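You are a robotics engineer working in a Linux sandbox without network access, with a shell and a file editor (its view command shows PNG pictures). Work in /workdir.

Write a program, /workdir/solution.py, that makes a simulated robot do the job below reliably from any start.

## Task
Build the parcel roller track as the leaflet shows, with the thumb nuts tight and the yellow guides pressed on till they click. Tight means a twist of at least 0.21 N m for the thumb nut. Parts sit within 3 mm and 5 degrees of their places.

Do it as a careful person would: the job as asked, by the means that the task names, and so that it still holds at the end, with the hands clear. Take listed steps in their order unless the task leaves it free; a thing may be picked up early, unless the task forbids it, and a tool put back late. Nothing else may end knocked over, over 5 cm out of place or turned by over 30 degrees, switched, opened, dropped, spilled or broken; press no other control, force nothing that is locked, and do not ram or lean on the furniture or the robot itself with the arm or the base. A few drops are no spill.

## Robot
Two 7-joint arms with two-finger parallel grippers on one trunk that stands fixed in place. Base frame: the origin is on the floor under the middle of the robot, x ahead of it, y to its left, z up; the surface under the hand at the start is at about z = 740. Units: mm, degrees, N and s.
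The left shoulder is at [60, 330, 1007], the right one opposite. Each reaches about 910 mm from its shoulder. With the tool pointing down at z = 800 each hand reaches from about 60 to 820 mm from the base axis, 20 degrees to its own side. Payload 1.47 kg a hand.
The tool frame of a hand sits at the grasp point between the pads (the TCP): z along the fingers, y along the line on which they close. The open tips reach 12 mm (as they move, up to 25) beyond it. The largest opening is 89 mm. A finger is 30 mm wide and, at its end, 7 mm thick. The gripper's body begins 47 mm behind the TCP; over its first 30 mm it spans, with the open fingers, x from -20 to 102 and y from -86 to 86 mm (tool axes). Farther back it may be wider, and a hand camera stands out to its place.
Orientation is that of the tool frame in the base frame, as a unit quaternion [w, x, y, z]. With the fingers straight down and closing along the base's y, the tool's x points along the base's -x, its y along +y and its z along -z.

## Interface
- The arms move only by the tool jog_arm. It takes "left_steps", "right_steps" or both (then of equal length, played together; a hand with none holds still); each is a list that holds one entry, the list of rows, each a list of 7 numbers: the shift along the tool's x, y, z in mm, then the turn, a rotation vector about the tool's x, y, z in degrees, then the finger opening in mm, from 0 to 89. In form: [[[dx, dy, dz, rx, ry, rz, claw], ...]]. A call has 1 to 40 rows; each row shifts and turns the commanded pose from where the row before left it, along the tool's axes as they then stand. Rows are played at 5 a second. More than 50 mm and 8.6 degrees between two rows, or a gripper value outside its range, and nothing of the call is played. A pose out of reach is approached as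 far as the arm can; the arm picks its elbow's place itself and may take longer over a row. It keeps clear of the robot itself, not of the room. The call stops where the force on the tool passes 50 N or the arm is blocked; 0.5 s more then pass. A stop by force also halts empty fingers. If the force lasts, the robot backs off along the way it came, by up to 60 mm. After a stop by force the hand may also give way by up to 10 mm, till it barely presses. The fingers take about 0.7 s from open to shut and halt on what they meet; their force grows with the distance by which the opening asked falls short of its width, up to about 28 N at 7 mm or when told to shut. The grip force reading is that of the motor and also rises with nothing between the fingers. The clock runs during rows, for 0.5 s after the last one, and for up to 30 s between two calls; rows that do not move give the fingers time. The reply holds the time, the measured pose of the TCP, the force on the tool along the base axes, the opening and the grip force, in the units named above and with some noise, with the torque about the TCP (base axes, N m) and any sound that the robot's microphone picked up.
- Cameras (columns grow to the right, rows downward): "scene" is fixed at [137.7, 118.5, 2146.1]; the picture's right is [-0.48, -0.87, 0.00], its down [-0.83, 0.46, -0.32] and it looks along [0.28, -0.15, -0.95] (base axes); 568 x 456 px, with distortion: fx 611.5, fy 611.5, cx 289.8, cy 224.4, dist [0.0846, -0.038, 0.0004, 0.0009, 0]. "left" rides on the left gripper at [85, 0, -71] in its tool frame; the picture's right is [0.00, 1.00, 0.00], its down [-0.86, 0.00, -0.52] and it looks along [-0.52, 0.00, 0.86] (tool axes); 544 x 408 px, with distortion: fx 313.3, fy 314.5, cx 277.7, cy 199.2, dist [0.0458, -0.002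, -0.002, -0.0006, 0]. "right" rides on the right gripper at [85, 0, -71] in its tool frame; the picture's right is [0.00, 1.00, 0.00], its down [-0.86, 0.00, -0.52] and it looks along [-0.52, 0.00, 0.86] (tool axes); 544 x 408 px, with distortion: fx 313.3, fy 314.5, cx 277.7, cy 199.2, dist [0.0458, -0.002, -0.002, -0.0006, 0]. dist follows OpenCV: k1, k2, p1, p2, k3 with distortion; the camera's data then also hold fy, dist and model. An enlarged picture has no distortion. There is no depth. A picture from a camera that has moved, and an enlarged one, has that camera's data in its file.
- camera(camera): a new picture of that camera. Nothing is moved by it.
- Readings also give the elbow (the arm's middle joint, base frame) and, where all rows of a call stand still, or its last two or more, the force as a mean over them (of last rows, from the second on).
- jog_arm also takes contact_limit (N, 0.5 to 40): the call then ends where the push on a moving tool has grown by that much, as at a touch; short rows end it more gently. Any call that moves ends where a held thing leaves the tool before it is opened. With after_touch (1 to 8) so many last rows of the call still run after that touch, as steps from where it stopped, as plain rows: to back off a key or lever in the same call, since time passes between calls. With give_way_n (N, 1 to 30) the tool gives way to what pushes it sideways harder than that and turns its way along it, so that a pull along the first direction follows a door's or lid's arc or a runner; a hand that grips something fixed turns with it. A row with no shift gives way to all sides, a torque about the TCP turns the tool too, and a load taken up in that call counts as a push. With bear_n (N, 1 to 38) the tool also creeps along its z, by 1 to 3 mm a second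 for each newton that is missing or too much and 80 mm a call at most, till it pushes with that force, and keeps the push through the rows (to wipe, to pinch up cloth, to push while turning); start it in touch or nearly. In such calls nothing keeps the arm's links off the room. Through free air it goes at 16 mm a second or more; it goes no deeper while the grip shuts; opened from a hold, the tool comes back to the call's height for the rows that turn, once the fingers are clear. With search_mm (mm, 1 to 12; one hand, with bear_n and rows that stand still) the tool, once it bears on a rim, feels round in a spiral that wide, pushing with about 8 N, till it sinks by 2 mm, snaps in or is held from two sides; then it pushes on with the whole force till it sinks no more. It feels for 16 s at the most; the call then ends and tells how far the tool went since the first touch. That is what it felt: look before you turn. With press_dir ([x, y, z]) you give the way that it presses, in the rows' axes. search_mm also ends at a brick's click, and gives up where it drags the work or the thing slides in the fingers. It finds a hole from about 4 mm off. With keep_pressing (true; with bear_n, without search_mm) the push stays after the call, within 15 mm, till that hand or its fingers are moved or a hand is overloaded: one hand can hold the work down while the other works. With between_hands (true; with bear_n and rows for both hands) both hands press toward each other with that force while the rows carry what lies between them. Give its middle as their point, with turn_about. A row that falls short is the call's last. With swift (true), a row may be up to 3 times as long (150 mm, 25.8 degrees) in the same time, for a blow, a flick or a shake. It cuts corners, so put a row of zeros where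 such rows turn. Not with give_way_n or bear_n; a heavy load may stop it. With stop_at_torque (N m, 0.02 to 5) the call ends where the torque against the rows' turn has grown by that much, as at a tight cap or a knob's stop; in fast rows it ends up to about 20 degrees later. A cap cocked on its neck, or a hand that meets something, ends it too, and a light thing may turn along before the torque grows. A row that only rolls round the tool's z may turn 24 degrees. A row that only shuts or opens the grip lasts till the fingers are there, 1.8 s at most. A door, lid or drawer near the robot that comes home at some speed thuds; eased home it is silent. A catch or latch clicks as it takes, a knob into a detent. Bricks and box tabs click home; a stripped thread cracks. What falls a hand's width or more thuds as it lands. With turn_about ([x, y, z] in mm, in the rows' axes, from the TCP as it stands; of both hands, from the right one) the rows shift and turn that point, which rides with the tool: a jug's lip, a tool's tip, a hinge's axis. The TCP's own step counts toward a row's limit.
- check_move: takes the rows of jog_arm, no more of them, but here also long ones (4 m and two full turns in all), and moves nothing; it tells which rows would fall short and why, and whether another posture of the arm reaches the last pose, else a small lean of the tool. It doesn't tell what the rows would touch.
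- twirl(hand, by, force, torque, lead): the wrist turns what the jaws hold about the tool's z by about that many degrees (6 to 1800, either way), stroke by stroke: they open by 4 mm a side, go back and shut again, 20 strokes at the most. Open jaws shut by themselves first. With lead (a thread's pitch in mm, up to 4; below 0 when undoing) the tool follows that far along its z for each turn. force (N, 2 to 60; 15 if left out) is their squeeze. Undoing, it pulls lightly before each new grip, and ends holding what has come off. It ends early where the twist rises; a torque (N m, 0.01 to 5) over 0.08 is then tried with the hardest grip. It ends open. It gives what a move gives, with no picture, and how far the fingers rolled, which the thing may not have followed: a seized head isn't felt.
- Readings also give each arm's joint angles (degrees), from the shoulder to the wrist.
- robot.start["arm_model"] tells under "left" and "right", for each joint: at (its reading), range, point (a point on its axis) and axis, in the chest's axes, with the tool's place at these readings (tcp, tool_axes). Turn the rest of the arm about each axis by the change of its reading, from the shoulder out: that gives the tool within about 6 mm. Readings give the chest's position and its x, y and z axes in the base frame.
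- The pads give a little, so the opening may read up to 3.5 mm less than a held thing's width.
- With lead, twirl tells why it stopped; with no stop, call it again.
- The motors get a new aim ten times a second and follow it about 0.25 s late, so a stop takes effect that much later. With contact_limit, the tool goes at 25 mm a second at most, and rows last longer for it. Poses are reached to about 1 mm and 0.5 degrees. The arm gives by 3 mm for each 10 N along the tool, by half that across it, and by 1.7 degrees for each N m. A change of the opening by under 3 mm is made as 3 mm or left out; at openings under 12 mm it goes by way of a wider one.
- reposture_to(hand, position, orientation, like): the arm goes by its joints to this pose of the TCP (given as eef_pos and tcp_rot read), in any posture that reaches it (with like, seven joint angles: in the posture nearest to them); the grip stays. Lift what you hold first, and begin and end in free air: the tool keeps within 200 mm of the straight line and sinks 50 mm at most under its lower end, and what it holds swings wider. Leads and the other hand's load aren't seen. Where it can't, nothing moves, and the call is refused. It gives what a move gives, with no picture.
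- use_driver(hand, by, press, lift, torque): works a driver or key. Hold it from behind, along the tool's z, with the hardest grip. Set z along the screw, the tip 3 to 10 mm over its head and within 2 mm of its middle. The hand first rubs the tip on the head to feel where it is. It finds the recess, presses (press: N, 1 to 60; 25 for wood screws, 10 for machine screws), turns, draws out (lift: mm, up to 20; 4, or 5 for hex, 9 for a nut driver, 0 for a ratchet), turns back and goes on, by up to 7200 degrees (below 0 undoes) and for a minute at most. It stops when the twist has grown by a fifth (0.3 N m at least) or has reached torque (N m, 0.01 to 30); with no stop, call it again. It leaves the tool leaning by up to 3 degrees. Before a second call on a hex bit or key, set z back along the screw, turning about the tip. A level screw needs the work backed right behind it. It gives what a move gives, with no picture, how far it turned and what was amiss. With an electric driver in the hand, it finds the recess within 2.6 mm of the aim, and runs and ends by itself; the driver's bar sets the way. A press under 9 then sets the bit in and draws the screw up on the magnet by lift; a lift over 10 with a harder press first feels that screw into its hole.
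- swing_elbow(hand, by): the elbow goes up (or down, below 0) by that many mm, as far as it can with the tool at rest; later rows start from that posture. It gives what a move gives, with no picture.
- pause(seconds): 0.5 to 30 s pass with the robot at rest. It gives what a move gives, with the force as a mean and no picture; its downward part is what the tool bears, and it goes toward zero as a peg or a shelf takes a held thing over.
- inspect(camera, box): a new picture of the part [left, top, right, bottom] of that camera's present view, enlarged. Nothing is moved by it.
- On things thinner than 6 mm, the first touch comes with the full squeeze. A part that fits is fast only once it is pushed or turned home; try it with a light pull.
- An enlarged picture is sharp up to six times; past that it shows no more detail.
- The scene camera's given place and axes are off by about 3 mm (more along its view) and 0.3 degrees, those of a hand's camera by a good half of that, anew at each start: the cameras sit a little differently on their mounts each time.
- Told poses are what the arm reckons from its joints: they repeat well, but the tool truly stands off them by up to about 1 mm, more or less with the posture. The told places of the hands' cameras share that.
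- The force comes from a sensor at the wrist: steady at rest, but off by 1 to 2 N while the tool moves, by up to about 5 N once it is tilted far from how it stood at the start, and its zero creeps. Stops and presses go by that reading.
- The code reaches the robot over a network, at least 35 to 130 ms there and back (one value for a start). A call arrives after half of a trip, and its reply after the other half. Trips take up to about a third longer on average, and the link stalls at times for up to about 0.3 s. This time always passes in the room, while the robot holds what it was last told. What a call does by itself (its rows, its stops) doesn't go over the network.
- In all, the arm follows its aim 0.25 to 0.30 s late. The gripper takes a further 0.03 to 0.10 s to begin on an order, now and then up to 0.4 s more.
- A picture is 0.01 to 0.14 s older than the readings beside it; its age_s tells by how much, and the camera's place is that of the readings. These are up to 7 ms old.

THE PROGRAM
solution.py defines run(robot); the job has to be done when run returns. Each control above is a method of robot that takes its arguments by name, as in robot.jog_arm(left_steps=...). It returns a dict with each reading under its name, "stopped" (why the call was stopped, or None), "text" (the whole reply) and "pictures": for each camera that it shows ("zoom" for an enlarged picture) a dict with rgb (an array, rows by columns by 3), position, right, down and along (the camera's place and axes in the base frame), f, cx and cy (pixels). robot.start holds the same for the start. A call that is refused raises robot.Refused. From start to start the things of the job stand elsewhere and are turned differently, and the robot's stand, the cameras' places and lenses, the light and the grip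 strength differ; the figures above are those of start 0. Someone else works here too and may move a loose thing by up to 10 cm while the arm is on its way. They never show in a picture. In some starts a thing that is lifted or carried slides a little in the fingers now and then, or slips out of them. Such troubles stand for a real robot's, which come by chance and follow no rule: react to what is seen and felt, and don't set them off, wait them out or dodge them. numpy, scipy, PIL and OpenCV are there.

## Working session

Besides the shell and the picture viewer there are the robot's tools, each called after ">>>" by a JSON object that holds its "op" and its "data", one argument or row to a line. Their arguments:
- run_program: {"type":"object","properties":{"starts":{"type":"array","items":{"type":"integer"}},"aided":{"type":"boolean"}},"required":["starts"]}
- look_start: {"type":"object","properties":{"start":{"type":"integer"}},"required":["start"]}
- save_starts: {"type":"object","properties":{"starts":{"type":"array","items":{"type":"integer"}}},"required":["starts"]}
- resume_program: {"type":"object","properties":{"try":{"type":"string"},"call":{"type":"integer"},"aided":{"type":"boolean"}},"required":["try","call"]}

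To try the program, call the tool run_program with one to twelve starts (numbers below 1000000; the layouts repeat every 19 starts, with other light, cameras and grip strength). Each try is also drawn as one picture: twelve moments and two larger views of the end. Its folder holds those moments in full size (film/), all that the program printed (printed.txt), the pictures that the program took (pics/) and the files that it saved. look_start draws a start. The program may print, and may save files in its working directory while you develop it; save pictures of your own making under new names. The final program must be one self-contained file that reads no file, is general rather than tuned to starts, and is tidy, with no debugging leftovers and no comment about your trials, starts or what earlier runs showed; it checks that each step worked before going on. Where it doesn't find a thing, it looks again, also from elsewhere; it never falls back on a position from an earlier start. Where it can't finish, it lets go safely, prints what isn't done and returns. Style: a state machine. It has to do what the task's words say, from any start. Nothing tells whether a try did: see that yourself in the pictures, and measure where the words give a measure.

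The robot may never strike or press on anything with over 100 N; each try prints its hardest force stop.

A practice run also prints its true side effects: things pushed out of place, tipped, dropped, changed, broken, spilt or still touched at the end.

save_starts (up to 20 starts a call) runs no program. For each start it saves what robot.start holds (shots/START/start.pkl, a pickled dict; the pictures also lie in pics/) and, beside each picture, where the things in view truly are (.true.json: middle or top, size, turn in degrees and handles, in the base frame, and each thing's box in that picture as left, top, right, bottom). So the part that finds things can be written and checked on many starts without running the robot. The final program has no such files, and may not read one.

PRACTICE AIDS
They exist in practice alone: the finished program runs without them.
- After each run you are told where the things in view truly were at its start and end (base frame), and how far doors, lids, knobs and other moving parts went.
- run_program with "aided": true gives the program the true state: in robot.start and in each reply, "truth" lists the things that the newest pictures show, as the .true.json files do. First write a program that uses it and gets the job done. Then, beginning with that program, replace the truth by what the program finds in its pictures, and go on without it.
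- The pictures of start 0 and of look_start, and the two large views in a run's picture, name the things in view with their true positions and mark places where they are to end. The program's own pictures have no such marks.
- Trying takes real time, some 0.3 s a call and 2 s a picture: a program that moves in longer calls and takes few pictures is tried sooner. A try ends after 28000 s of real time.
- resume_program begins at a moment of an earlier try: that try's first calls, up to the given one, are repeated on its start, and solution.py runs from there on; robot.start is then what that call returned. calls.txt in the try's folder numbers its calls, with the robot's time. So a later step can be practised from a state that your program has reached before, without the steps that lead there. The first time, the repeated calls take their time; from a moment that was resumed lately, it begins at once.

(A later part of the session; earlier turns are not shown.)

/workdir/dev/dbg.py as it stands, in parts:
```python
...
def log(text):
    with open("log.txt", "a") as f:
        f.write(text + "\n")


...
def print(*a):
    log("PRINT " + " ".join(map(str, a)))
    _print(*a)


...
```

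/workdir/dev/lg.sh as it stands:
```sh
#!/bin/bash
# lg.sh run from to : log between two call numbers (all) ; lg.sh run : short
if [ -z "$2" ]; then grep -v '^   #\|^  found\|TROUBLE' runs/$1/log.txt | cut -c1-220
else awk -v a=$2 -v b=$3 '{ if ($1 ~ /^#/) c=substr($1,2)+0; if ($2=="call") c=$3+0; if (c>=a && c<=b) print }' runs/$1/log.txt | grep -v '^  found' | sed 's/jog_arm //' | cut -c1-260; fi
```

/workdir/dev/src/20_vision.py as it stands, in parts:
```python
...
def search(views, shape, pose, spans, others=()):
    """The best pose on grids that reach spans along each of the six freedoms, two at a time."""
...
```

```bash
cd /workdir; cat > dev/tq.py <<'E'
import sys,re
for run in sys.argv[1:]:
    lines=open(f'/workdir/runs/{run}/log.txt').read().split('\n')
    cur=None; res=[]
    for l in lines:
        if l.startswith('TIGHTEN'): cur=[]; head=l
        elif cur is not None and l.startswith('   #'): cur.append(l)
        elif cur is not None and not l.startswith(' '):
            turns=[c for c in cur if 'stop_at_torque' in c]
            hits=[i+1 for i,c in enumerate(turns) if 'grew' in c]
            last=re.search(r'T=\[.*?, .*?, (.*?)\]',cur[-2]) if len(cur)>1 else None
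            res.append(f"{hits}/{len(turns)} T{last and last[1]}")
            cur=None
    print(run,' | '.join(res), 'CRACK' if any('crack' in l for l in lines) else '')
E
python dev/tq.py $(cd runs; ls -d 037*); python dev/sum.py 037_start54 037_start153 | cut -c1-420 | grep -v "^ *[0-9]* .\{0,75\}$"
```

```text
037_start134 [30, 31]/31 T0.27 | [32, 33]/33 T0.47 | [30, 31]/31 T0.4 | [32, 33]/33 T0.43 
037_start153 [30, 31]/31 T0.3 | [32, 33]/33 T0.37 | [30, 31]/31 T0.5 | [32, 33]/33 T0.4 
037_start44 [32, 33]/33 T0.41 | [32, 33]/33 T0.54 | [31, 32]/32 T0.41 | [32, 33]/33 T0.36 
037_start54 [32, 33]/33 T0.51 | [32, 33]/33 T0.48 | [32, 33]/33 T0.53 | [32, 33]/33 T0.38 
037_start61 [32, 33]/33 T0.46 | [32, 33]/33 T0.36 | [32, 33]/33 T0.42 | [32, 33]/33 T0.4 
037_start68 [31, 32]/32 T0.51 | [32, 33]/33 T0.37 | [31, 32]/32 T0.43 | [32, 33]/33 T0.33 
037_start54
  2 rail  #101 t120 c.65 r(0,0) c.63 H.67(-.2,.3,.4) T.78 T.65 L.57[0.2 0.1 0.1] REVI#116
  3 b nut #118 t158 c.76 r(0,0) c.76 H.65(-.4,.0,.0) T.67 T.64 L.80[0.1 7.3 0. ] TIGH#133
  4 b nut #204 t331 c.71 r(-0,0) c.72 H.64(-.2,.1,-.0) T.71 T.74 L.84[0.2 7.6 0.1] TIGH#219
  5 b nut #290 t504 c.58 l(-3,-10) c.57 H.71(.2,.4,-.1) T.67 T.64 L.80[0.3 7.1 0. ] TIGH#308
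  6 b nut #379 t687 c.72 l(0,0) c.72 H.57(.0,.3,-.2) T.63 T.62 L.78[0.3 7.7 0.2] TIGH#394 REVI#465
  7 oller #467 t865 c.48 r(-33,-10) c.43 H.63(.9,-.1,.4) T.72 T.68 L.59[ 0.3 -0.7 0.3]
  8 oller #485 t897 c.48 r(0,0) c.45 H.64(.2,.9,.2) T.63 T.65 L.61[ 0.3 -0.5 0.2]
  9 oller #500 t923 c.45 l(-33,-10) c.46 H.64(.1,.5,.1) T.58 T.64 L.58[ 0.6 -0.6 0.3]
 10 oller #518 t955 c.40 r(-0,0) c.43 H.62(-.1,.3,.1) T.50 T.59 L.56[ 0.5 -0.3 0.2]
 11 oller #536 t988 c.50 l(-30,0) c.53 H.61(.1,.6,-.1) T.43 T.58 L.61[ 0.6 -0.5 0.1]
 12 oller #554 t1019 c.49 l(0,0) c.49 H.61(-.0,.6,.1) T.48 T.58 L.60[ 0.6 -0.7 0.3]
 13 oller #569 t1045 c.49 l(-0,0) c.49 H.64(.1,.3,.1) T.50 T.57 L.64[ 0.5 -0.6 0.3] REVI#584
 14 guide #586 t1072 c.84 r(75,0) c.69 H.46(2.8,-.0,.0) T.60 H.45(-.0,-.0,.0) T.60 H.47(.4,-.0,.0) T.60 H.48(.0,-.0,.0) T.58 H.50(-.2,-.0,.0) T.62 H.48(.0,-.0,.0) T.61 H.44(.0,-.0,.0) T.61 H.41(.2,-.0,.0) T.59 H.38(-.4,-.0,.0) T.57 H.48(.4,-.0,.0) T.57 H.41(-.4,-.0,.0) T.59 H.46(.2,-.0,.0) T.58 H.42(-.0,-.0,.0) T.58 !!PLACE: the side guide does not go into its place SET_#735 H.34(-.4,-.0,.0)
 14 guide #744 t1269 c.85 r(75,0) c.62 H.41(.4,-.0,.0) T.61 T.63 L.82[0.8 1.5 0. ] PRES#764 heard: snap
 15 guide #773 t1316 c.69 r(-75,0) c.66 H.40(-.0,-.0,-.0) T.53 T.62 L.78[0.7 1.6 0.2] PRES#792 heard: snap REVI#800
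 16  stop #802 t1360 c.61 r(-0,0) c.68 H.63(.4,-.3,-.1) T.56 T.57 L.60[0.6 0.1 0.2] PRES#824 REVI#835
037_start153
  1 rail  #61 t61 c.56 l(-105,-30) c.58 H.66(-1.4,-7.2,4.1) T.79 T.63 L.62[ 0.3 -0.1 0.1]
  2 rail  #77 t108 c.64 r(-3,-10) c.62 H.72(-.6,.7,.1) T.80 T.65 L.62[ 0.5 -0.1 0.1] REVI#95
  3 b nut #97 t154 c.60 r(-7,-20) c.59 H.49(-.1,.2,-.5) T.79 T.68 L.78[0.3 7.5 0.1] TIGH#113
  4 b nut #180 t324 c.79 r(0,0) c.66 H.66(-.1,.5,-.4) T.73 T.69 L.83[0.2 7.7 0. ] TIGH#196
  5 b nut #267 t491 c.77 l(-7,-20) c.75 H.49(-.4,-.3,.1) T.58 T.58 L.77[0.4 7.1 0.1] TIGH#285
  6 b nut #352 t664 c.79 l(-0,0) c.77 H.69(.4,-.4,.3) T.60 T.58 L.79[0.9 7.4 0.1] TIGH#367 REVI#438
  7 oller #440 t836 c.38 l(-37,-20) c.47 H.54(.2,.6,-.2) T.70 T.67 L.58[ 0.3 -0.4 0.3]
  8 oller #456 t862 c.45 l(-37,-20) c.44 H.48(.2,-1.0,-.3) T.67 H.53(.2,.2,.2) T.68 T.67 L.62[ 0.4 -0.4 0.1]
  9 oller #480 t896 c.47 l(-33,-10) c.46 H.58(.2,.9,-.3) T.65 T.64 L.58[ 0.1 -0.4 0.2]
 10 oller #495 t921 c.42 l(-3,-10) c.46 H.59(-.1,1.2,-1.0) T.61 T.61 L.60[ 0.4 -0.5 0.3]
 11 oller #510 t945 c.41 l(-3,-10) c.42 H.59(.3,-.9,-.9) T.56 T.59 L.61[ 0.4 -0.5 0.4]
 12 oller #525 t969 c.45 l(-30,0) c.46 !!PLACE: the left arm stopped: stopped in row 12 (le RECO#534 CHEC#537 T.65 SURV#540
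 12 oller #566 t1012 c.54 l(-30,0) c.47 H.34(.0,.0,.0) !!PLACE: the roller is not in the fingers as it was SET_#577 H.27(.0,.0,.0)
 12 oller #586 t1052 !!LOOK: the roller is not where it seemed to be RECO#589 CHEC#592 T.63 SURV#595
 12 oller #679 t1116 c.31 l(-3,-10) c.36 H.57(.7,-.1,.2) T.56 T.59 L.62[ 0.3 -0.5 0.3]
 13 oller #695 t1151 c.43 l(-3,-10) c.43 H.58(.4,-.3,-.1) T.56 T.60 L.62[ 0.4 -0.4 0.2] REVI#711
 14 guide #713 t1179 c.83 r(-85,-30) c.80 H.42(-.0,-.0,.0) T.51 T.62 L.63[0. 1.6 0.3] PRES#736 heard: snap
 15 guide #747 t1237 c.81 r(75,0) c.74 H.47(-1.2,-.0,.0) T.50 T.65 L.70[0.3 0.9 0.3] PRES#767 heard: snap REVI#777
 16  stop #779 t1287 c.61 r(-3,-10) c.67 H.66(-.2,.0,-.3) T.59 T.59 L.63[0.3 0.4 0.3] PRES#804 REVI#817
```

```bash
cd /workdir; dev/lg.sh 037_start54 586 650 | cut -c1-200 | grep -v camera; dev/lg.sh 037_start54 730 766 | cut -c1-200 | grep -v camera
```

```text
  track match 0.66/869 change [0.04, 0.5, 0.39, -0.0, 0.0, -0.0] bed [634.1, -120.3, 757.0, 0.0, 0.0, -90.1]
  laid rail match 0.68/178 off-home [-0.3, 0.4, 0.2, 0.0, 0.1, 0.1] misfit [0.5 0.2 0.2]
  laid rail match 0.66/162 off-home [0.1, 0.1, 0.1, -0.0, -0.1, 0.1] misfit [0.1 0.1 0.2]
  laid thumb nut match 0.75/42 off-home [-0.8, 0.1, 0.3, 0.0, 0.2, -5.9] misfit [0.8 0.3 0.2]
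  laid thumb nut match 0.74/26 off-home [-0.3, -0.0, -0.1, -0.0, -0.0, -6.8] misfit [ 0.2 -0.1  0. ]
  laid thumb nut match 0.70/42 off-home [0.1, -0.1, 0.1, 0.0, -0.2, 19.3] misfit [0.1 0.1 0.2]
  laid thumb nut match 0.63/25 off-home [0.1, -0.0, -0.1, -0.0, 0.0, 16.1] misfit [0.1 0.  0. ]
  laid roller match 0.65/59 off-home [0.5, -0.9, -0.8, 0.0, -0.1, 0.2] misfit [ 0.8 -0.5  0.2]
  laid roller match 0.65/60 off-home [-0.6, -0.0, -0.6, -0.0, -0.2, 0.2] misfit [ 0.7 -0.5  0.2]
  laid roller match 0.62/62 off-home [0.9, -0.5, -0.7, -0.0, -0.3, 0.3] misfit [ 0.9 -0.7  0.3]
  laid roller match 0.62/64 off-home [0.5, -0.2, -0.5, 0.0, -0.2, 0.3] misfit [ 0.4 -0.5  0.3]
  laid roller match 0.63/62 off-home [-0.6, 0.1, -0.7, -0.0, -0.2, 0.3] misfit [ 0.6 -0.7  0.2]
  laid roller match 0.70/60 off-home [-0.3, 0.2, -0.9, -0.0, -0.1, 0.4] misfit [ 0.2 -0.8  0.4]
  laid roller match 0.67/60 off-home [0.1, 0.7, -0.6, 0.0, -0.2, -0.0] misfit [ 0.7 -0.6  0.2]
CHOOSE call 586 t=1072 cpu=65 slot 13 roller
LOOK call 586 t=1072 cpu=65 slot 14 side guide
  plan PLACE right cost 5.4 open 34 tool-in-part [75.0, -0.0, 23.0, 180.0, 0.0, 0.0] grip [658.2, -474.7, 782.5, 180.0, -0.0, -0.1] goal [700.4, -120.3, 797.8, 0.0, 0.0, -90.1] slack 100,59
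   #587 t=1076.8 l n=8  p=[435.0, 30.8, 960.0] F=[0.4, -0.1, -0.2] T=[0.02, 0.06, -0.02] w=88.8  
   #588 t=1079.3 reposture_to l n=0  p=[259.5, 520.1, 1000.1] F=[0.4, -0.2, 0.1] T=[0.04, 0.06, -0.01] w=88.8  
   #589 t=1081.8 reposture_to r n=0  p=[521.6, -458.1, 960.4] F=[-0.1, -0.2, -0.5] T=[0.07, -0.02, -0.01] w=88.8  
   #590 t=1084.2 r n=5  p=[574.4, -472.4, 965.3] F=[-0.4, -0.9, -1.0] T=[0.15, -0.12, 0.02] w=88.8  
  closely side guide lie 0 match 0.84/58 [584.4, -474.6, 759.5, 0.0, 0.0, -0.2] from [584.4, -474.6, 759.5, 0.0, 0.0, -0.2]
APPROACH call 591 t=1084 cpu=66 slot 14 side guide
  plan PLACE right cost 4.9 open 34 tool-in-part [75.0, 0.0, 23.0, 180.0, 0.0, 0.0] grip [659.4, -474.9, 782.5, -180.0, 0.0, -0.2] goal [700.4, -120.3, 797.8, 0.0, 0.0, -90.1] slack 99,59
   #592 t=1087.0 r n=7  p=[659.6, -474.6, 834.0] F=[-0.3, -0.4, -0.2] T=[0.08, -0.07, -0.02] w=33.6  
  closely side guide lie 0 match 0.69/117 [583.3, -475.1, 761.7, 0.2, -1.6, -0.3] from [582.1, -475.4, 759.5, 0.0, -0.0, -0.2]
GRIP call 593 t=1087 cpu=66 slot 14 side guide
   #594 t=1088.5 r n=3  p=[657.8, -476.3, 803.8] F=[-0.3, -0.7, -0.3] T=[0.13, -0.05, -0.01] w=33.6  
   #595 t=1090.1 r n=5 {'contact_limit': 4.0} p=[657.2, -475.9, 786.4] F=[-0.3, -0.8, -0.2] T=[0.15, -0.06, -0.01] w=33.6  
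   #596 t=1091.3 r n=2  p=[657.6, -475.8, 786.7] F=[0.3, -0.8, -0.3] T=[0.12, -0.12, 0.01] w=13.7  
   #597 t=1092.8 r n=4 {'contact_limit': 7.0} p=[657.4, -475.4, 799.0] F=[-0.2, -0.6, -1.0] T=[0.12, -0.11, -0.01] w=13.7  
PLACE call 597 t=1093 cpu=66 slot 14 side guide
   #598 t=1098.3 r n=23  p=[700.0, -194.8, 841.9] F=[-0.1, -0.6, -0.9] T=[0.08, -0.04, -0.01] w=13.7  
  held [0.46] change [2.8, 0.0, -0.0, 0.0, 0.0, -0.1] pose [699.8, -122.7, 819.0, 0.1, 0.0, -90.0]
  track match 0.60/334 change [0.21, -0.33, -0.32, -0.0, -0.0, -0.3] bed [633.7, -120.6, 756.7, 0.0, -0.0, -90.4]
   #600 t=1099.9 r n=3  p=[699.2, -193.0, 827.7] F=[0.0, -0.5, -0.9] T=[0.04, -0.02, -0.01] w=13.7  
   #601 t=1101.4 r n=9 {'contact_limit': 3.0} p=[699.7, -192.9, 824.5] F=[0.1, -0.4, 0.2] T=[0.03, -0.05, -0.01] w=13.7 stopped in row 5 (right hand): the force on the tool changed by as much as was a
   #602 t=1102.5 r n=7 {'contact_limit': 3.0} p=[699.8, -192.9, 824.5] F=[0.1, -0.5, 0.5] T=[0.04, -0.03, -0.01] w=13.7 stopped in row 3 (right hand): the force on the tool changed by as much as was a
   #603 t=1103.8 r n=3  p=[699.9, -192.9, 824.3] F=[-1.8, -0.8, 4.0] T=[-0.03, 0.02, 0.04] w=13.7  
   #604 t=1105.0 r n=3  p=[699.8, -194.1, 823.6] F=[-2.2, -1.5, 5.3] T=[-0.13, 0.03, 0.06] w=13.7  
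   #605 t=1106.2 r n=3  p=[699.9, -193.9, 823.4] F=[-3.7, -1.6, 8.2] T=[-0.22, 0.08, 0.06] w=13.7  
   #606 t=1107.4 r n=3  p=[699.8, -193.9, 823.4] F=[-2.8, -1.2, 8.8] T=[-0.26, 0.07, 0.05] w=13.7  
   #607 t=1108.4 r n=2  p=[699.7, -193.8, 824.0] F=[-0.7, -0.3, 1.1] T=[0.03, -0.05, 0.01] w=13.7  
   #608 t=1109.8 r n=4 {'contact_limit': np.float64(8.1)} p=[699.8, -193.8, 834.1] F=[-0.1, -0.7, -1.1] T=[0.1, -0.03, -0.01] w=13.7  
  held [0.45] change [-0.0, 0.3, -0.0, 0.0, 0.0, -0.1] pose [700.6, -122.0, 810.3, 0.3, -0.7, -90.5]
  track match 0.60/313 change [-0.19, 0.05, -0.04, 0.0, -0.0, 0.02] bed [633.8, -120.4, 756.7, 0.0, -0.0, -90.4]
   #610 t=1111.2 r n=2  p=[697.9, -192.3, 828.8] F=[-0.2, -0.5, -0.8] T=[0.06, -0.05, -0.01] w=13.7  
   #611 t=1112.4 r n=9 {'contact_limit': 3.0} p=[698.9, -192.0, 827.0] F=[1.3, -1.0, -0.7] T=[0.02, -0.14, 0.09] w=13.7 stopped in row 3 (right hand): the force on the tool changed by as much as was a
   #612 t=1113.4 r n=2  p=[698.5, -192.0, 827.4] F=[2.1, 0.2, 0.0] T=[0.06, -0.13, 0.12] w=13.7  
   #613 t=1114.7 r n=9 {'contact_limit': 3.0} p=[699.2, -193.0, 824.4] F=[0.8, -0.4, 0.6] T=[0.01, -0.1, -0.04] w=13.7 stopped in row 4 (right hand): the force on the tool changed by as much as was as
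   #614 t=1115.7 r n=2  p=[699.3, -193.0, 824.4] F=[0.4, -1.0, 0.4] T=[0.06, -0.08, -0.03] w=13.7  
   #615 t=1117.0 r n=7 {'contact_limit': 3.0} p=[699.3, -192.3, 824.4] F=[0.3, -0.7, 0.5] T=[0.04, -0.06, -0.02] w=13.7 stopped in row 3 (right hand): the force on the tool changed by as much as was a
   #616 t=1118.2 r n=3  p=[699.2, -192.5, 824.3] F=[0.1, -0.3, 3.4] T=[-0.02, -0.06, -0.03] w=13.7  
   #617 t=1119.4 r n=3  p=[699.7, -194.0, 823.6] F=[-2.0, -1.8, 6.2] T=[-0.2, 0.02, -0.02] w=13.7  
   #618 t=1120.6 r n=3  p=[699.6, -193.9, 823.6] F=[-0.8, -1.6, 7.6] T=[-0.25, -0.01, -0.02] w=13.7  
   #619 t=1121.8 r n=3  p=[699.6, -193.8, 823.4] F=[-1.3, -1.7, 8.7] T=[-0.31, 0.0, -0.02] w=13.7  
   #620 t=1122.9 r n=2  p=[699.5, -193.8, 824.1] F=[-0.3, -0.4, 1.4] T=[0.01, -0.04, -0.02] w=13.7  
   #621 t=1124.3 r n=4 {'contact_limit': np.float64(8.4)} p=[700.1, -193.6, 834.1] F=[-0.3, -0.7, -0.9] T=[0.07, -0.05, -0.02] w=13.7  
  held [0.47] change [0.4, -0.4, -0.0, 0.0, 0.0, 0.2] pose [700.6, -122.1, 810.4, 0.4, -0.6, -90.3]
  track match 0.60/305 change [0.06, -0.1, -0.04, -0.0, 0.0, 0.01] bed [633.7, -120.4, 756.6, 0.0, -0.0, -90.4]
   #623 t=1125.6 r n=2  p=[700.2, -191.8, 828.6] F=[-0.1, -0.6, -0.9] T=[0.08, -0.04, -0.02] w=13.7  
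   #624 t=1126.7 r n=9 {'contact_limit': 3.0} p=[699.9, -192.1, 826.5] F=[-0.4, -0.7, -0.8] T=[0.08, 0.05, -0.06] w=13.7 stopped in row 3 (right hand): the force on the tool changed by as much as was 
   #625 t=1127.8 r n=8 {'contact_limit': 3.0} p=[699.8, -192.0, 826.2] F=[-0.6, -0.8, -0.6] T=[0.08, 0.0, -0.04] w=13.7 stopped in row 3 (right hand): the force on the tool changed by as much as was a
   #626 t=1129.1 r n=3  p=[700.1, -191.8, 824.3] F=[-4.5, -0.7, 2.2] T=[0.03, 0.1, -0.01] w=13.7  
   #627 t=1130.3 r n=3  p=[699.9, -191.8, 824.2] F=[-3.1, -1.2, 3.7] T=[0.0, 0.05, 0.01] w=13.7  
   #628 t=1131.5 r n=3  p=[699.9, -191.7, 824.1] F=[-3.6, -1.2, 5.2] T=[-0.04, 0.09, 0.0] w=13.7  
   #629 t=1132.8 r n=3  p=[699.9, -191.5, 823.7] F=[-2.5, -0.6, 6.2] T=[-0.09, 0.07, 0.0] w=13.7  
   #630 t=1134.0 r n=3  p=[699.9, -191.4, 823.5] F=[-3.5, -0.7, 8.2] T=[-0.17, 0.1, -0.01] w=13.7  
   #631 t=1135.0 r n=2  p=[699.9, -191.4, 824.2] F=[-0.6, -0.7, 1.0] T=[0.05, -0.04, -0.04] w=13.7  
   #632 t=1136.4 r n=4 {'contact_limit': np.float64(8.0)} p=[700.0, -191.4, 834.4] F=[0.0, -0.6, -1.0] T=[0.07, -0.03, -0.02] w=13.7  
  held [0.48] change [0.0, 0.3, -0.0, 0.0, 0.0, -0.1] pose [700.5, -119.9, 810.7, 0.2, -0.6, -90.3]
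  track match 0.58/319 change [0.1, 0.01, -0.13, 0.0, 0.0, -0.02] bed [633.7, -120.5, 756.5, 0.0, -0.0, -90.4]
   #634 t=1137.8 r n=2  p=[698.5, -192.5, 828.8] F=[0.0, -0.6, -0.7] T=[0.09, -0.01, -0.02] w=13.7  
   #635 t=1138.9 r n=9 {'contact_limit': 3.0} p=[699.6, -192.8, 826.5] F=[2.0, -0.6, -2.1] T=[0.15, -0.13, 0.12] w=13.7 stopped in row 3 (right hand): the force on the tool changed by as much as was a
   #636 t=1139.9 r n=2  p=[699.5, -193.0, 827.6] F=[0.1, -0.7, -0.9] T=[0.09, 0.0, -0.01] w=13.7  
   #637 t=1141.2 r n=9 {'contact_limit': 3.0} p=[699.9, -192.3, 824.4] F=[0.1, -0.4, -0.2] T=[0.07, -0.06, 0.01] w=13.7 stopped in row 4 (right hand): the force on the tool changed by as much as was a
   #638 t=1142.4 r n=7 {'contact_limit': 3.0} p=[699.9, -192.4, 824.3] F=[0.2, -0.5, 0.3] T=[0.07, -0.05, 0.0] w=13.7 stopped in row 3 (right hand): the force on the tool changed by as much as was ask
   #639 t=1143.6 r n=3  p=[700.0, -192.4, 824.2] F=[-1.9, -1.0, 4.2] T=[0.07, 0.07, 0.07] w=13.7  
   #640 t=1144.8 r n=3  p=[699.8, -192.4, 824.1] F=[-0.8, -0.3, 4.7] T=[-0.02, 0.01, 0.04] w=13.7  
   #641 t=1146.0 r n=3  p=[699.8, -194.1, 823.9] F=[-2.5, -2.3, 7.4] T=[-0.12, 0.03, 0.11] w=13.7  
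   #642 t=1147.2 r n=3  p=[699.6, -193.8, 823.7] F=[-1.5, -1.8, 8.1] T=[-0.23, 0.03, 0.17] w=13.7  
   #643 t=1148.5 r n=3  p=[699.7, -193.7, 823.7] F=[-2.3, -2.0, 9.9] T=[-0.27, 0.06, 0.14] w=13.7  
   #644 t=1149.7 r n=3  p=[699.6, -193.7, 824.4] F=[-0.2, -0.4, -0.1] T=[0.04, -0.06, -0.01] w=13.7  
   #645 t=1151.1 r n=4 {'contact_limit': 7.0} p=[699.2, -194.0, 833.9] F=[-0.2, -0.5, -0.9] T=[0.07, -0.05, -0.02] w=13.7  
  held [0.5] change [-0.2, -0.1, -0.0, 0.0, 0.0, -0.0] pose [700.1, -122.2, 810.5, 0.2, -0.4, -90.6]
  track match 0.62/297 change [-0.35, -0.03, -0.06, -0.0, -0.0, -0.0] bed [633.7, -120.2, 756.5, 0.0, -0.0, -90.4]
   #647 t=1152.4 r n=2  p=[700.1, -192.0, 828.5] F=[-0.1, -0.5, -0.9] T=[0.06, -0.04, -0.01] w=13.7  
   #648 t=1153.6 r n=9 {'contact_limit': 3.0} p=[699.8, -192.2, 826.7] F=[-0.2, -0.6, -0.8] T=[0.07, -0.04, -0.02] w=13.7 stopped in row 3 (right hand): the force on the tool changed by as much as was
   #649 t=1155.0 r n=9 {'contact_limit': 3.0} p=[699.7, -192.2, 824.6] F=[-0.2, -0.4, 0.3] T=[0.02, -0.02, -0.04] w=13.7 stopped in row 4 (right hand): the force on the tool changed by as much as was 
   #650 t=1156.3 r n=8 {'contact_limit': 3.0} p=[699.7, -192.2, 824.5] F=[-0.3, -0.6, 0.5] T=[0.03, -0.05, -0.01] w=13.7 stopped in row 3 (right hand): the force on the tool changed by as much as was 
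   #730 t=1243.3 r n=3  p=[701.2, -192.4, 827.1] F=[-1.8, -0.5, 4.1] T=[0.01, 0.03, -0.06] w=13.7  
   #731 t=1244.6 r n=3  p=[701.2, -192.4, 827.2] F=[-0.9, 0.0, 4.9] T=[-0.01, 0.0, -0.07] w=13.7  
   #732 t=1245.8 r n=3  p=[701.1, -192.4, 827.1] F=[-1.3, -1.0, 7.5] T=[-0.02, 0.04, -0.05] w=13.7  
   #733 t=1247.0 r n=3  p=[701.2, -192.3, 827.1] F=[-2.1, -1.2, 8.8] T=[-0.03, 0.06, -0.06] w=13.7  
   #734 t=1248.0 r n=2  p=[701.3, -192.4, 827.1] F=[0.1, -0.4, 0.2] T=[0.04, -0.06, -0.06] w=13.7  
   #735 t=1249.2 r n=3 {'contact_limit': np.float64(7.2)} p=[701.5, -191.5, 835.1] F=[-0.2, -0.1, -0.6] T=[0.02, -0.05, -0.01] w=13.7  
PRINT Trouble in PLACE: the side guide does not go into its place
!! TROUBLE in PLACE
SET_DOWN call 735 t=1249 cpu=70 slot 14 side guide
   #736 t=1250.7 r n=4 {'contact_limit': 7.0} p=[701.0, -191.8, 846.7] F=[-0.4, -0.4, -1.0] T=[0.05, -0.07, -0.02] w=13.7  
   #737 t=1256.5 r n=25  p=[444.5, -106.4, 807.3] F=[-0.2, -0.3, -1.0] T=[0.02, -0.05, -0.01] w=13.7  
  held [0.34] change [-0.4, -0.1, -0.0, 0.0, 0.0, 0.2] pose [444.5, -34.0, 784.6, -0.2, 0.2, -89.9]
   #739 t=1257.6 r n=2  p=[444.4, -106.5, 790.9] F=[-0.2, -0.3, -0.8] T=[0.03, -0.03, -0.01] w=13.7  
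   #740 t=1259.1 r n=10 {'contact_limit': 3.0} p=[444.2, -106.5, 786.3] F=[-0.1, -0.3, 0.1] T=[0.02, -0.06, 0.01] w=13.7 stopped in row 4 (right hand): the force on the tool changed by as much as was 
   #741 t=1260.3 r n=2  p=[444.0, -106.6, 786.2] F=[-0.1, -0.4, -0.4] T=[0.08, -0.03, 0.0] w=19.6  
   #742 t=1261.7 r n=4  p=[443.7, -107.2, 831.4] F=[-0.3, -0.5, -0.4] T=[0.09, -0.06, -0.01] w=19.6  
   #743 t=1266.2 r n=19  p=[474.2, -88.7, 959.5] F=[-0.2, -0.3, -0.3] T=[0.05, -0.04, 0.0] w=88.3  
   #744 t=1268.7 reposture_to r n=0  p=[259.2, -520.2, 999.6] F=[0.0, -0.5, -0.6] T=[0.09, -0.01, 0.0] w=88.3  
CHOOSE call 744 t=1269 cpu=70 slot 14 side guide
LOOK call 744 t=1269 cpu=70 slot 14 side guide
  plan PLACE right cost 5.4 open 34 tool-in-part [75.0, -0.0, 23.0, 180.0, 0.0, 0.0] grip [657.7, -526.4, 782.5, -180.0, 0.0, -0.1] goal [700.3, -120.8, 797.4, -0.0, -0.0, -90.4] slack 87,59
   #745 t=1271.3 reposture_to r n=0  p=[509.2, -499.4, 959.7] F=[-0.4, -0.3, -0.4] T=[0.06, -0.07, -0.02] w=88.3  
   #746 t=1272.9 r n=5  p=[573.7, -523.5, 965.5] F=[-0.4, -0.9, -1.1] T=[0.12, -0.11, 0.02] w=88.8  
  closely side guide lie 0 match 0.85/58 [584.7, -527.0, 759.5, 0.0, 0.0, -0.3] from [584.7, -527.0, 759.5, 0.0, 0.0, -0.3]
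APPROACH call 747 t=1273 cpu=71 slot 14 side guide
  plan PLACE right cost 4.9 open 34 tool-in-part [75.0, -0.0, 23.0, 180.0, 0.0, 0.0] grip [659.7, -527.4, 782.5, -180.0, 0.0, -0.3] goal [700.3, -120.8, 797.4, -0.0, -0.0, -90.4] slack 84,59
   #748 t=1275.7 r n=7  p=[658.9, -527.5, 834.4] F=[-0.2, -0.5, -0.6] T=[0.08, -0.04, -0.01] w=34.0  
  closely side guide lie 0 match 0.62/116 [584.7, -527.2, 759.5, 0.0, -0.0, -0.3] from [582.3, -527.3, 759.5, 0.0, -0.0, -0.2]
GRIP call 749 t=1276 cpu=71 slot 14 side guide
   #750 t=1277.9 r n=3  p=[660.4, -527.4, 799.6] F=[-0.2, -0.4, -0.5] T=[0.08, -0.04, -0.01] w=34.0  
   #751 t=1279.6 r n=5 {'contact_limit': 4.0} p=[660.7, -527.6, 782.7] F=[-0.3, -0.4, -0.4] T=[0.08, -0.07, -0.01] w=34.0  
   #752 t=1281.0 r n=2  p=[660.7, -527.7, 782.8] F=[0.0, -0.4, -0.4] T=[0.07, -0.07, -0.01] w=13.7  
   #753 t=1282.4 r n=4 {'contact_limit': 7.0} p=[660.7, -527.5, 795.3] F=[-0.2, -0.5, -1.0] T=[0.1, -0.1, -0.01] w=13.7  
PLACE call 753 t=1282 cpu=71 slot 14 side guide
   #754 t=1288.0 r n=23  p=[700.1, -196.9, 842.3] F=[-0.1, -0.4, -0.8] T=[0.03, -0.04, -0.01] w=13.7  
  held [0.41] change [0.4, 0.4, -0.0, 0.0, 0.0, -0.1] pose [700.7, -121.4, 818.7, 0.0, -0.3, -90.3]
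  track match 0.61/357 change [-0.33, -0.08, -0.24, -0.0, -0.0, 0.04] bed [633.9, -120.2, 756.4, -0.0, -0.0, -90.4]
   #756 t=1289.5 r n=3  p=[700.0, -196.2, 829.1] F=[-0.1, -0.3, -1.0] T=[0.02, -0.04, -0.01] w=13.7  
   #757 t=1291.5 r n=9 {'contact_limit': 3.0} p=[700.1, -196.3, 819.9] F=[-0.1, -0.4, -0.4] T=[0.07, -0.07, -0.01] w=13.7 stopped in row 7 (right hand): the force on the tool changed by as much as was
   #758 t=1292.8 r n=3  p=[700.2, -196.3, 819.7] F=[-2.4, -0.8, 4.2] T=[0.08, 0.03, -0.01] w=13.7  
   #759 t=1294.0 r n=3  p=[700.2, -196.3, 819.7] F=[-3.5, -1.0, 5.9] T=[0.1, 0.06, 0.01] w=13.7  
   #760 t=1295.2 r n=3  p=[700.2, -196.3, 819.6] F=[-2.7, -0.5, 7.8] T=[0.09, 0.12, -0.01] w=13.7  
   #761 t=1296.2 r n=2  p=[700.2, -196.5, 819.8] F=[-1.7, 0.8, 0.4] T=[0.08, -0.04, -0.02] w=13.7  
   #762 t=1297.4 r n=2  p=[700.2, -196.5, 819.8] F=[-0.3, -0.3, -0.5] T=[0.07, -0.05, 0.0] w=19.6  
CHECK call 762 t=1297 cpu=72 slot 14 side guide
   #763 t=1300.5 r n=12  p=[688.0, -108.0, 954.3] F=[-0.4, -0.8, -0.9] T=[0.1, -0.1, 0.02] w=88.3  
  track match 0.63/617 change [-0.19, -0.4, -0.34, 0.0, 0.0, 0.02] bed [633.5, -120.0, 756.1, -0.0, 0.0, -90.4]
  laid side guide match 0.82/62 off-home [0.1, 1.0, 1.5, -0.0, 0.0, 0.0] misfit [0.8 1.5 0. ]
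PRESS call 764 t=1300 cpu=73 slot 14 side guide
   #765 t=1304.0 r n=11  p=[701.2, -121.6, 851.1] F=[-0.2, -0.5, 0.0] T=[0.08, -0.05, 0.0] w=0.0  
   #766 t=1306.9 r n=15 {'contact_limit': 3.0} p=[701.5, -121.5, 831.4] F=[-0.1, -0.5, 0.1] T=[0.09, -0.01, 0.0] w=0.0 stopped in row 12 (right hand): the force on the tool changed by as much as was a
```

```bash
cd /workdir; ls; ls dev dev/src runs | head -100; wc -l dev/src/*.py; cat dev/conf.json; cat dev/build.sh
```

```text
__pycache__
dev
log.txt
mont.py
pics
runs
shots
solution.py
start0
tr.py
view
dev:
a1.py
a2.py
a3.py
a4.py
a5.py
build.sh
c1.py
cam.py
conf.json
dbg.py
e1.py
e2.py
e3.py
e4.py
e5.py
ed.py
f1.py
lg.sh
lib0.py
lib1.py
m1.py
mm.py
reall.py
reheld.py
relook.py
src
sum.py
times.py
tp.py
tq.py
vt.py

dev/src:
00_head.py
10_shapes.py
20_vision.py
25_table.py
30_survey.py
40_arm.py
50_plan.py
60_job.py

runs:
002_start0
003_start0
004_start11
004_start4
005_start0
006_start0
007_start1
008_start0
009_start0
010_start7
011_start7
012_start7
013_start1
013_start11
013_start16
013_start18
013_start4
013_start6
015_start7
016_start1
016_start11
016_start14
016_start4
017_start0
017_start2
017_start3
017_start9
018_start0
018_start3
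019_start1
019_start11
019_start4
019_start9
020_start1
020_start11
020_start4
020_start5
021_start5
022_start10
022_start11
022_start12
022_start13
022_start15
022_start17
022_start5
022_start8
023_start15
023_start17
023_start19
023_start20
023_start23
023_start5
024_start21
024_start22
024_start25
024_start26
   84 dev/src/00_head.py
  279 dev/src/10_shapes.py
  252 dev/src/20_vision.py
  185 dev/src/25_table.py
  240 dev/src/30_survey.py
  298 dev/src/40_arm.py
  229 dev/src/50_plan.py
  504 dev/src/60_job.py
 2071 total
{"troubles":9,"clock":2100}
#!/bin/bash
# build.sh [extra files]: joins the sources into solution.py
cd /workdir; python - "$@" <<'P'
import sys,glob
parts=[open(f).read().strip('\n') for f in sorted(glob.glob('dev/src/*.py'))+sys.argv[1:]]
open('solution.py','w').write('\n\n\n'.join(parts)+'\n')
P
python -m py_compile solution.py && wc -l solution.py
```

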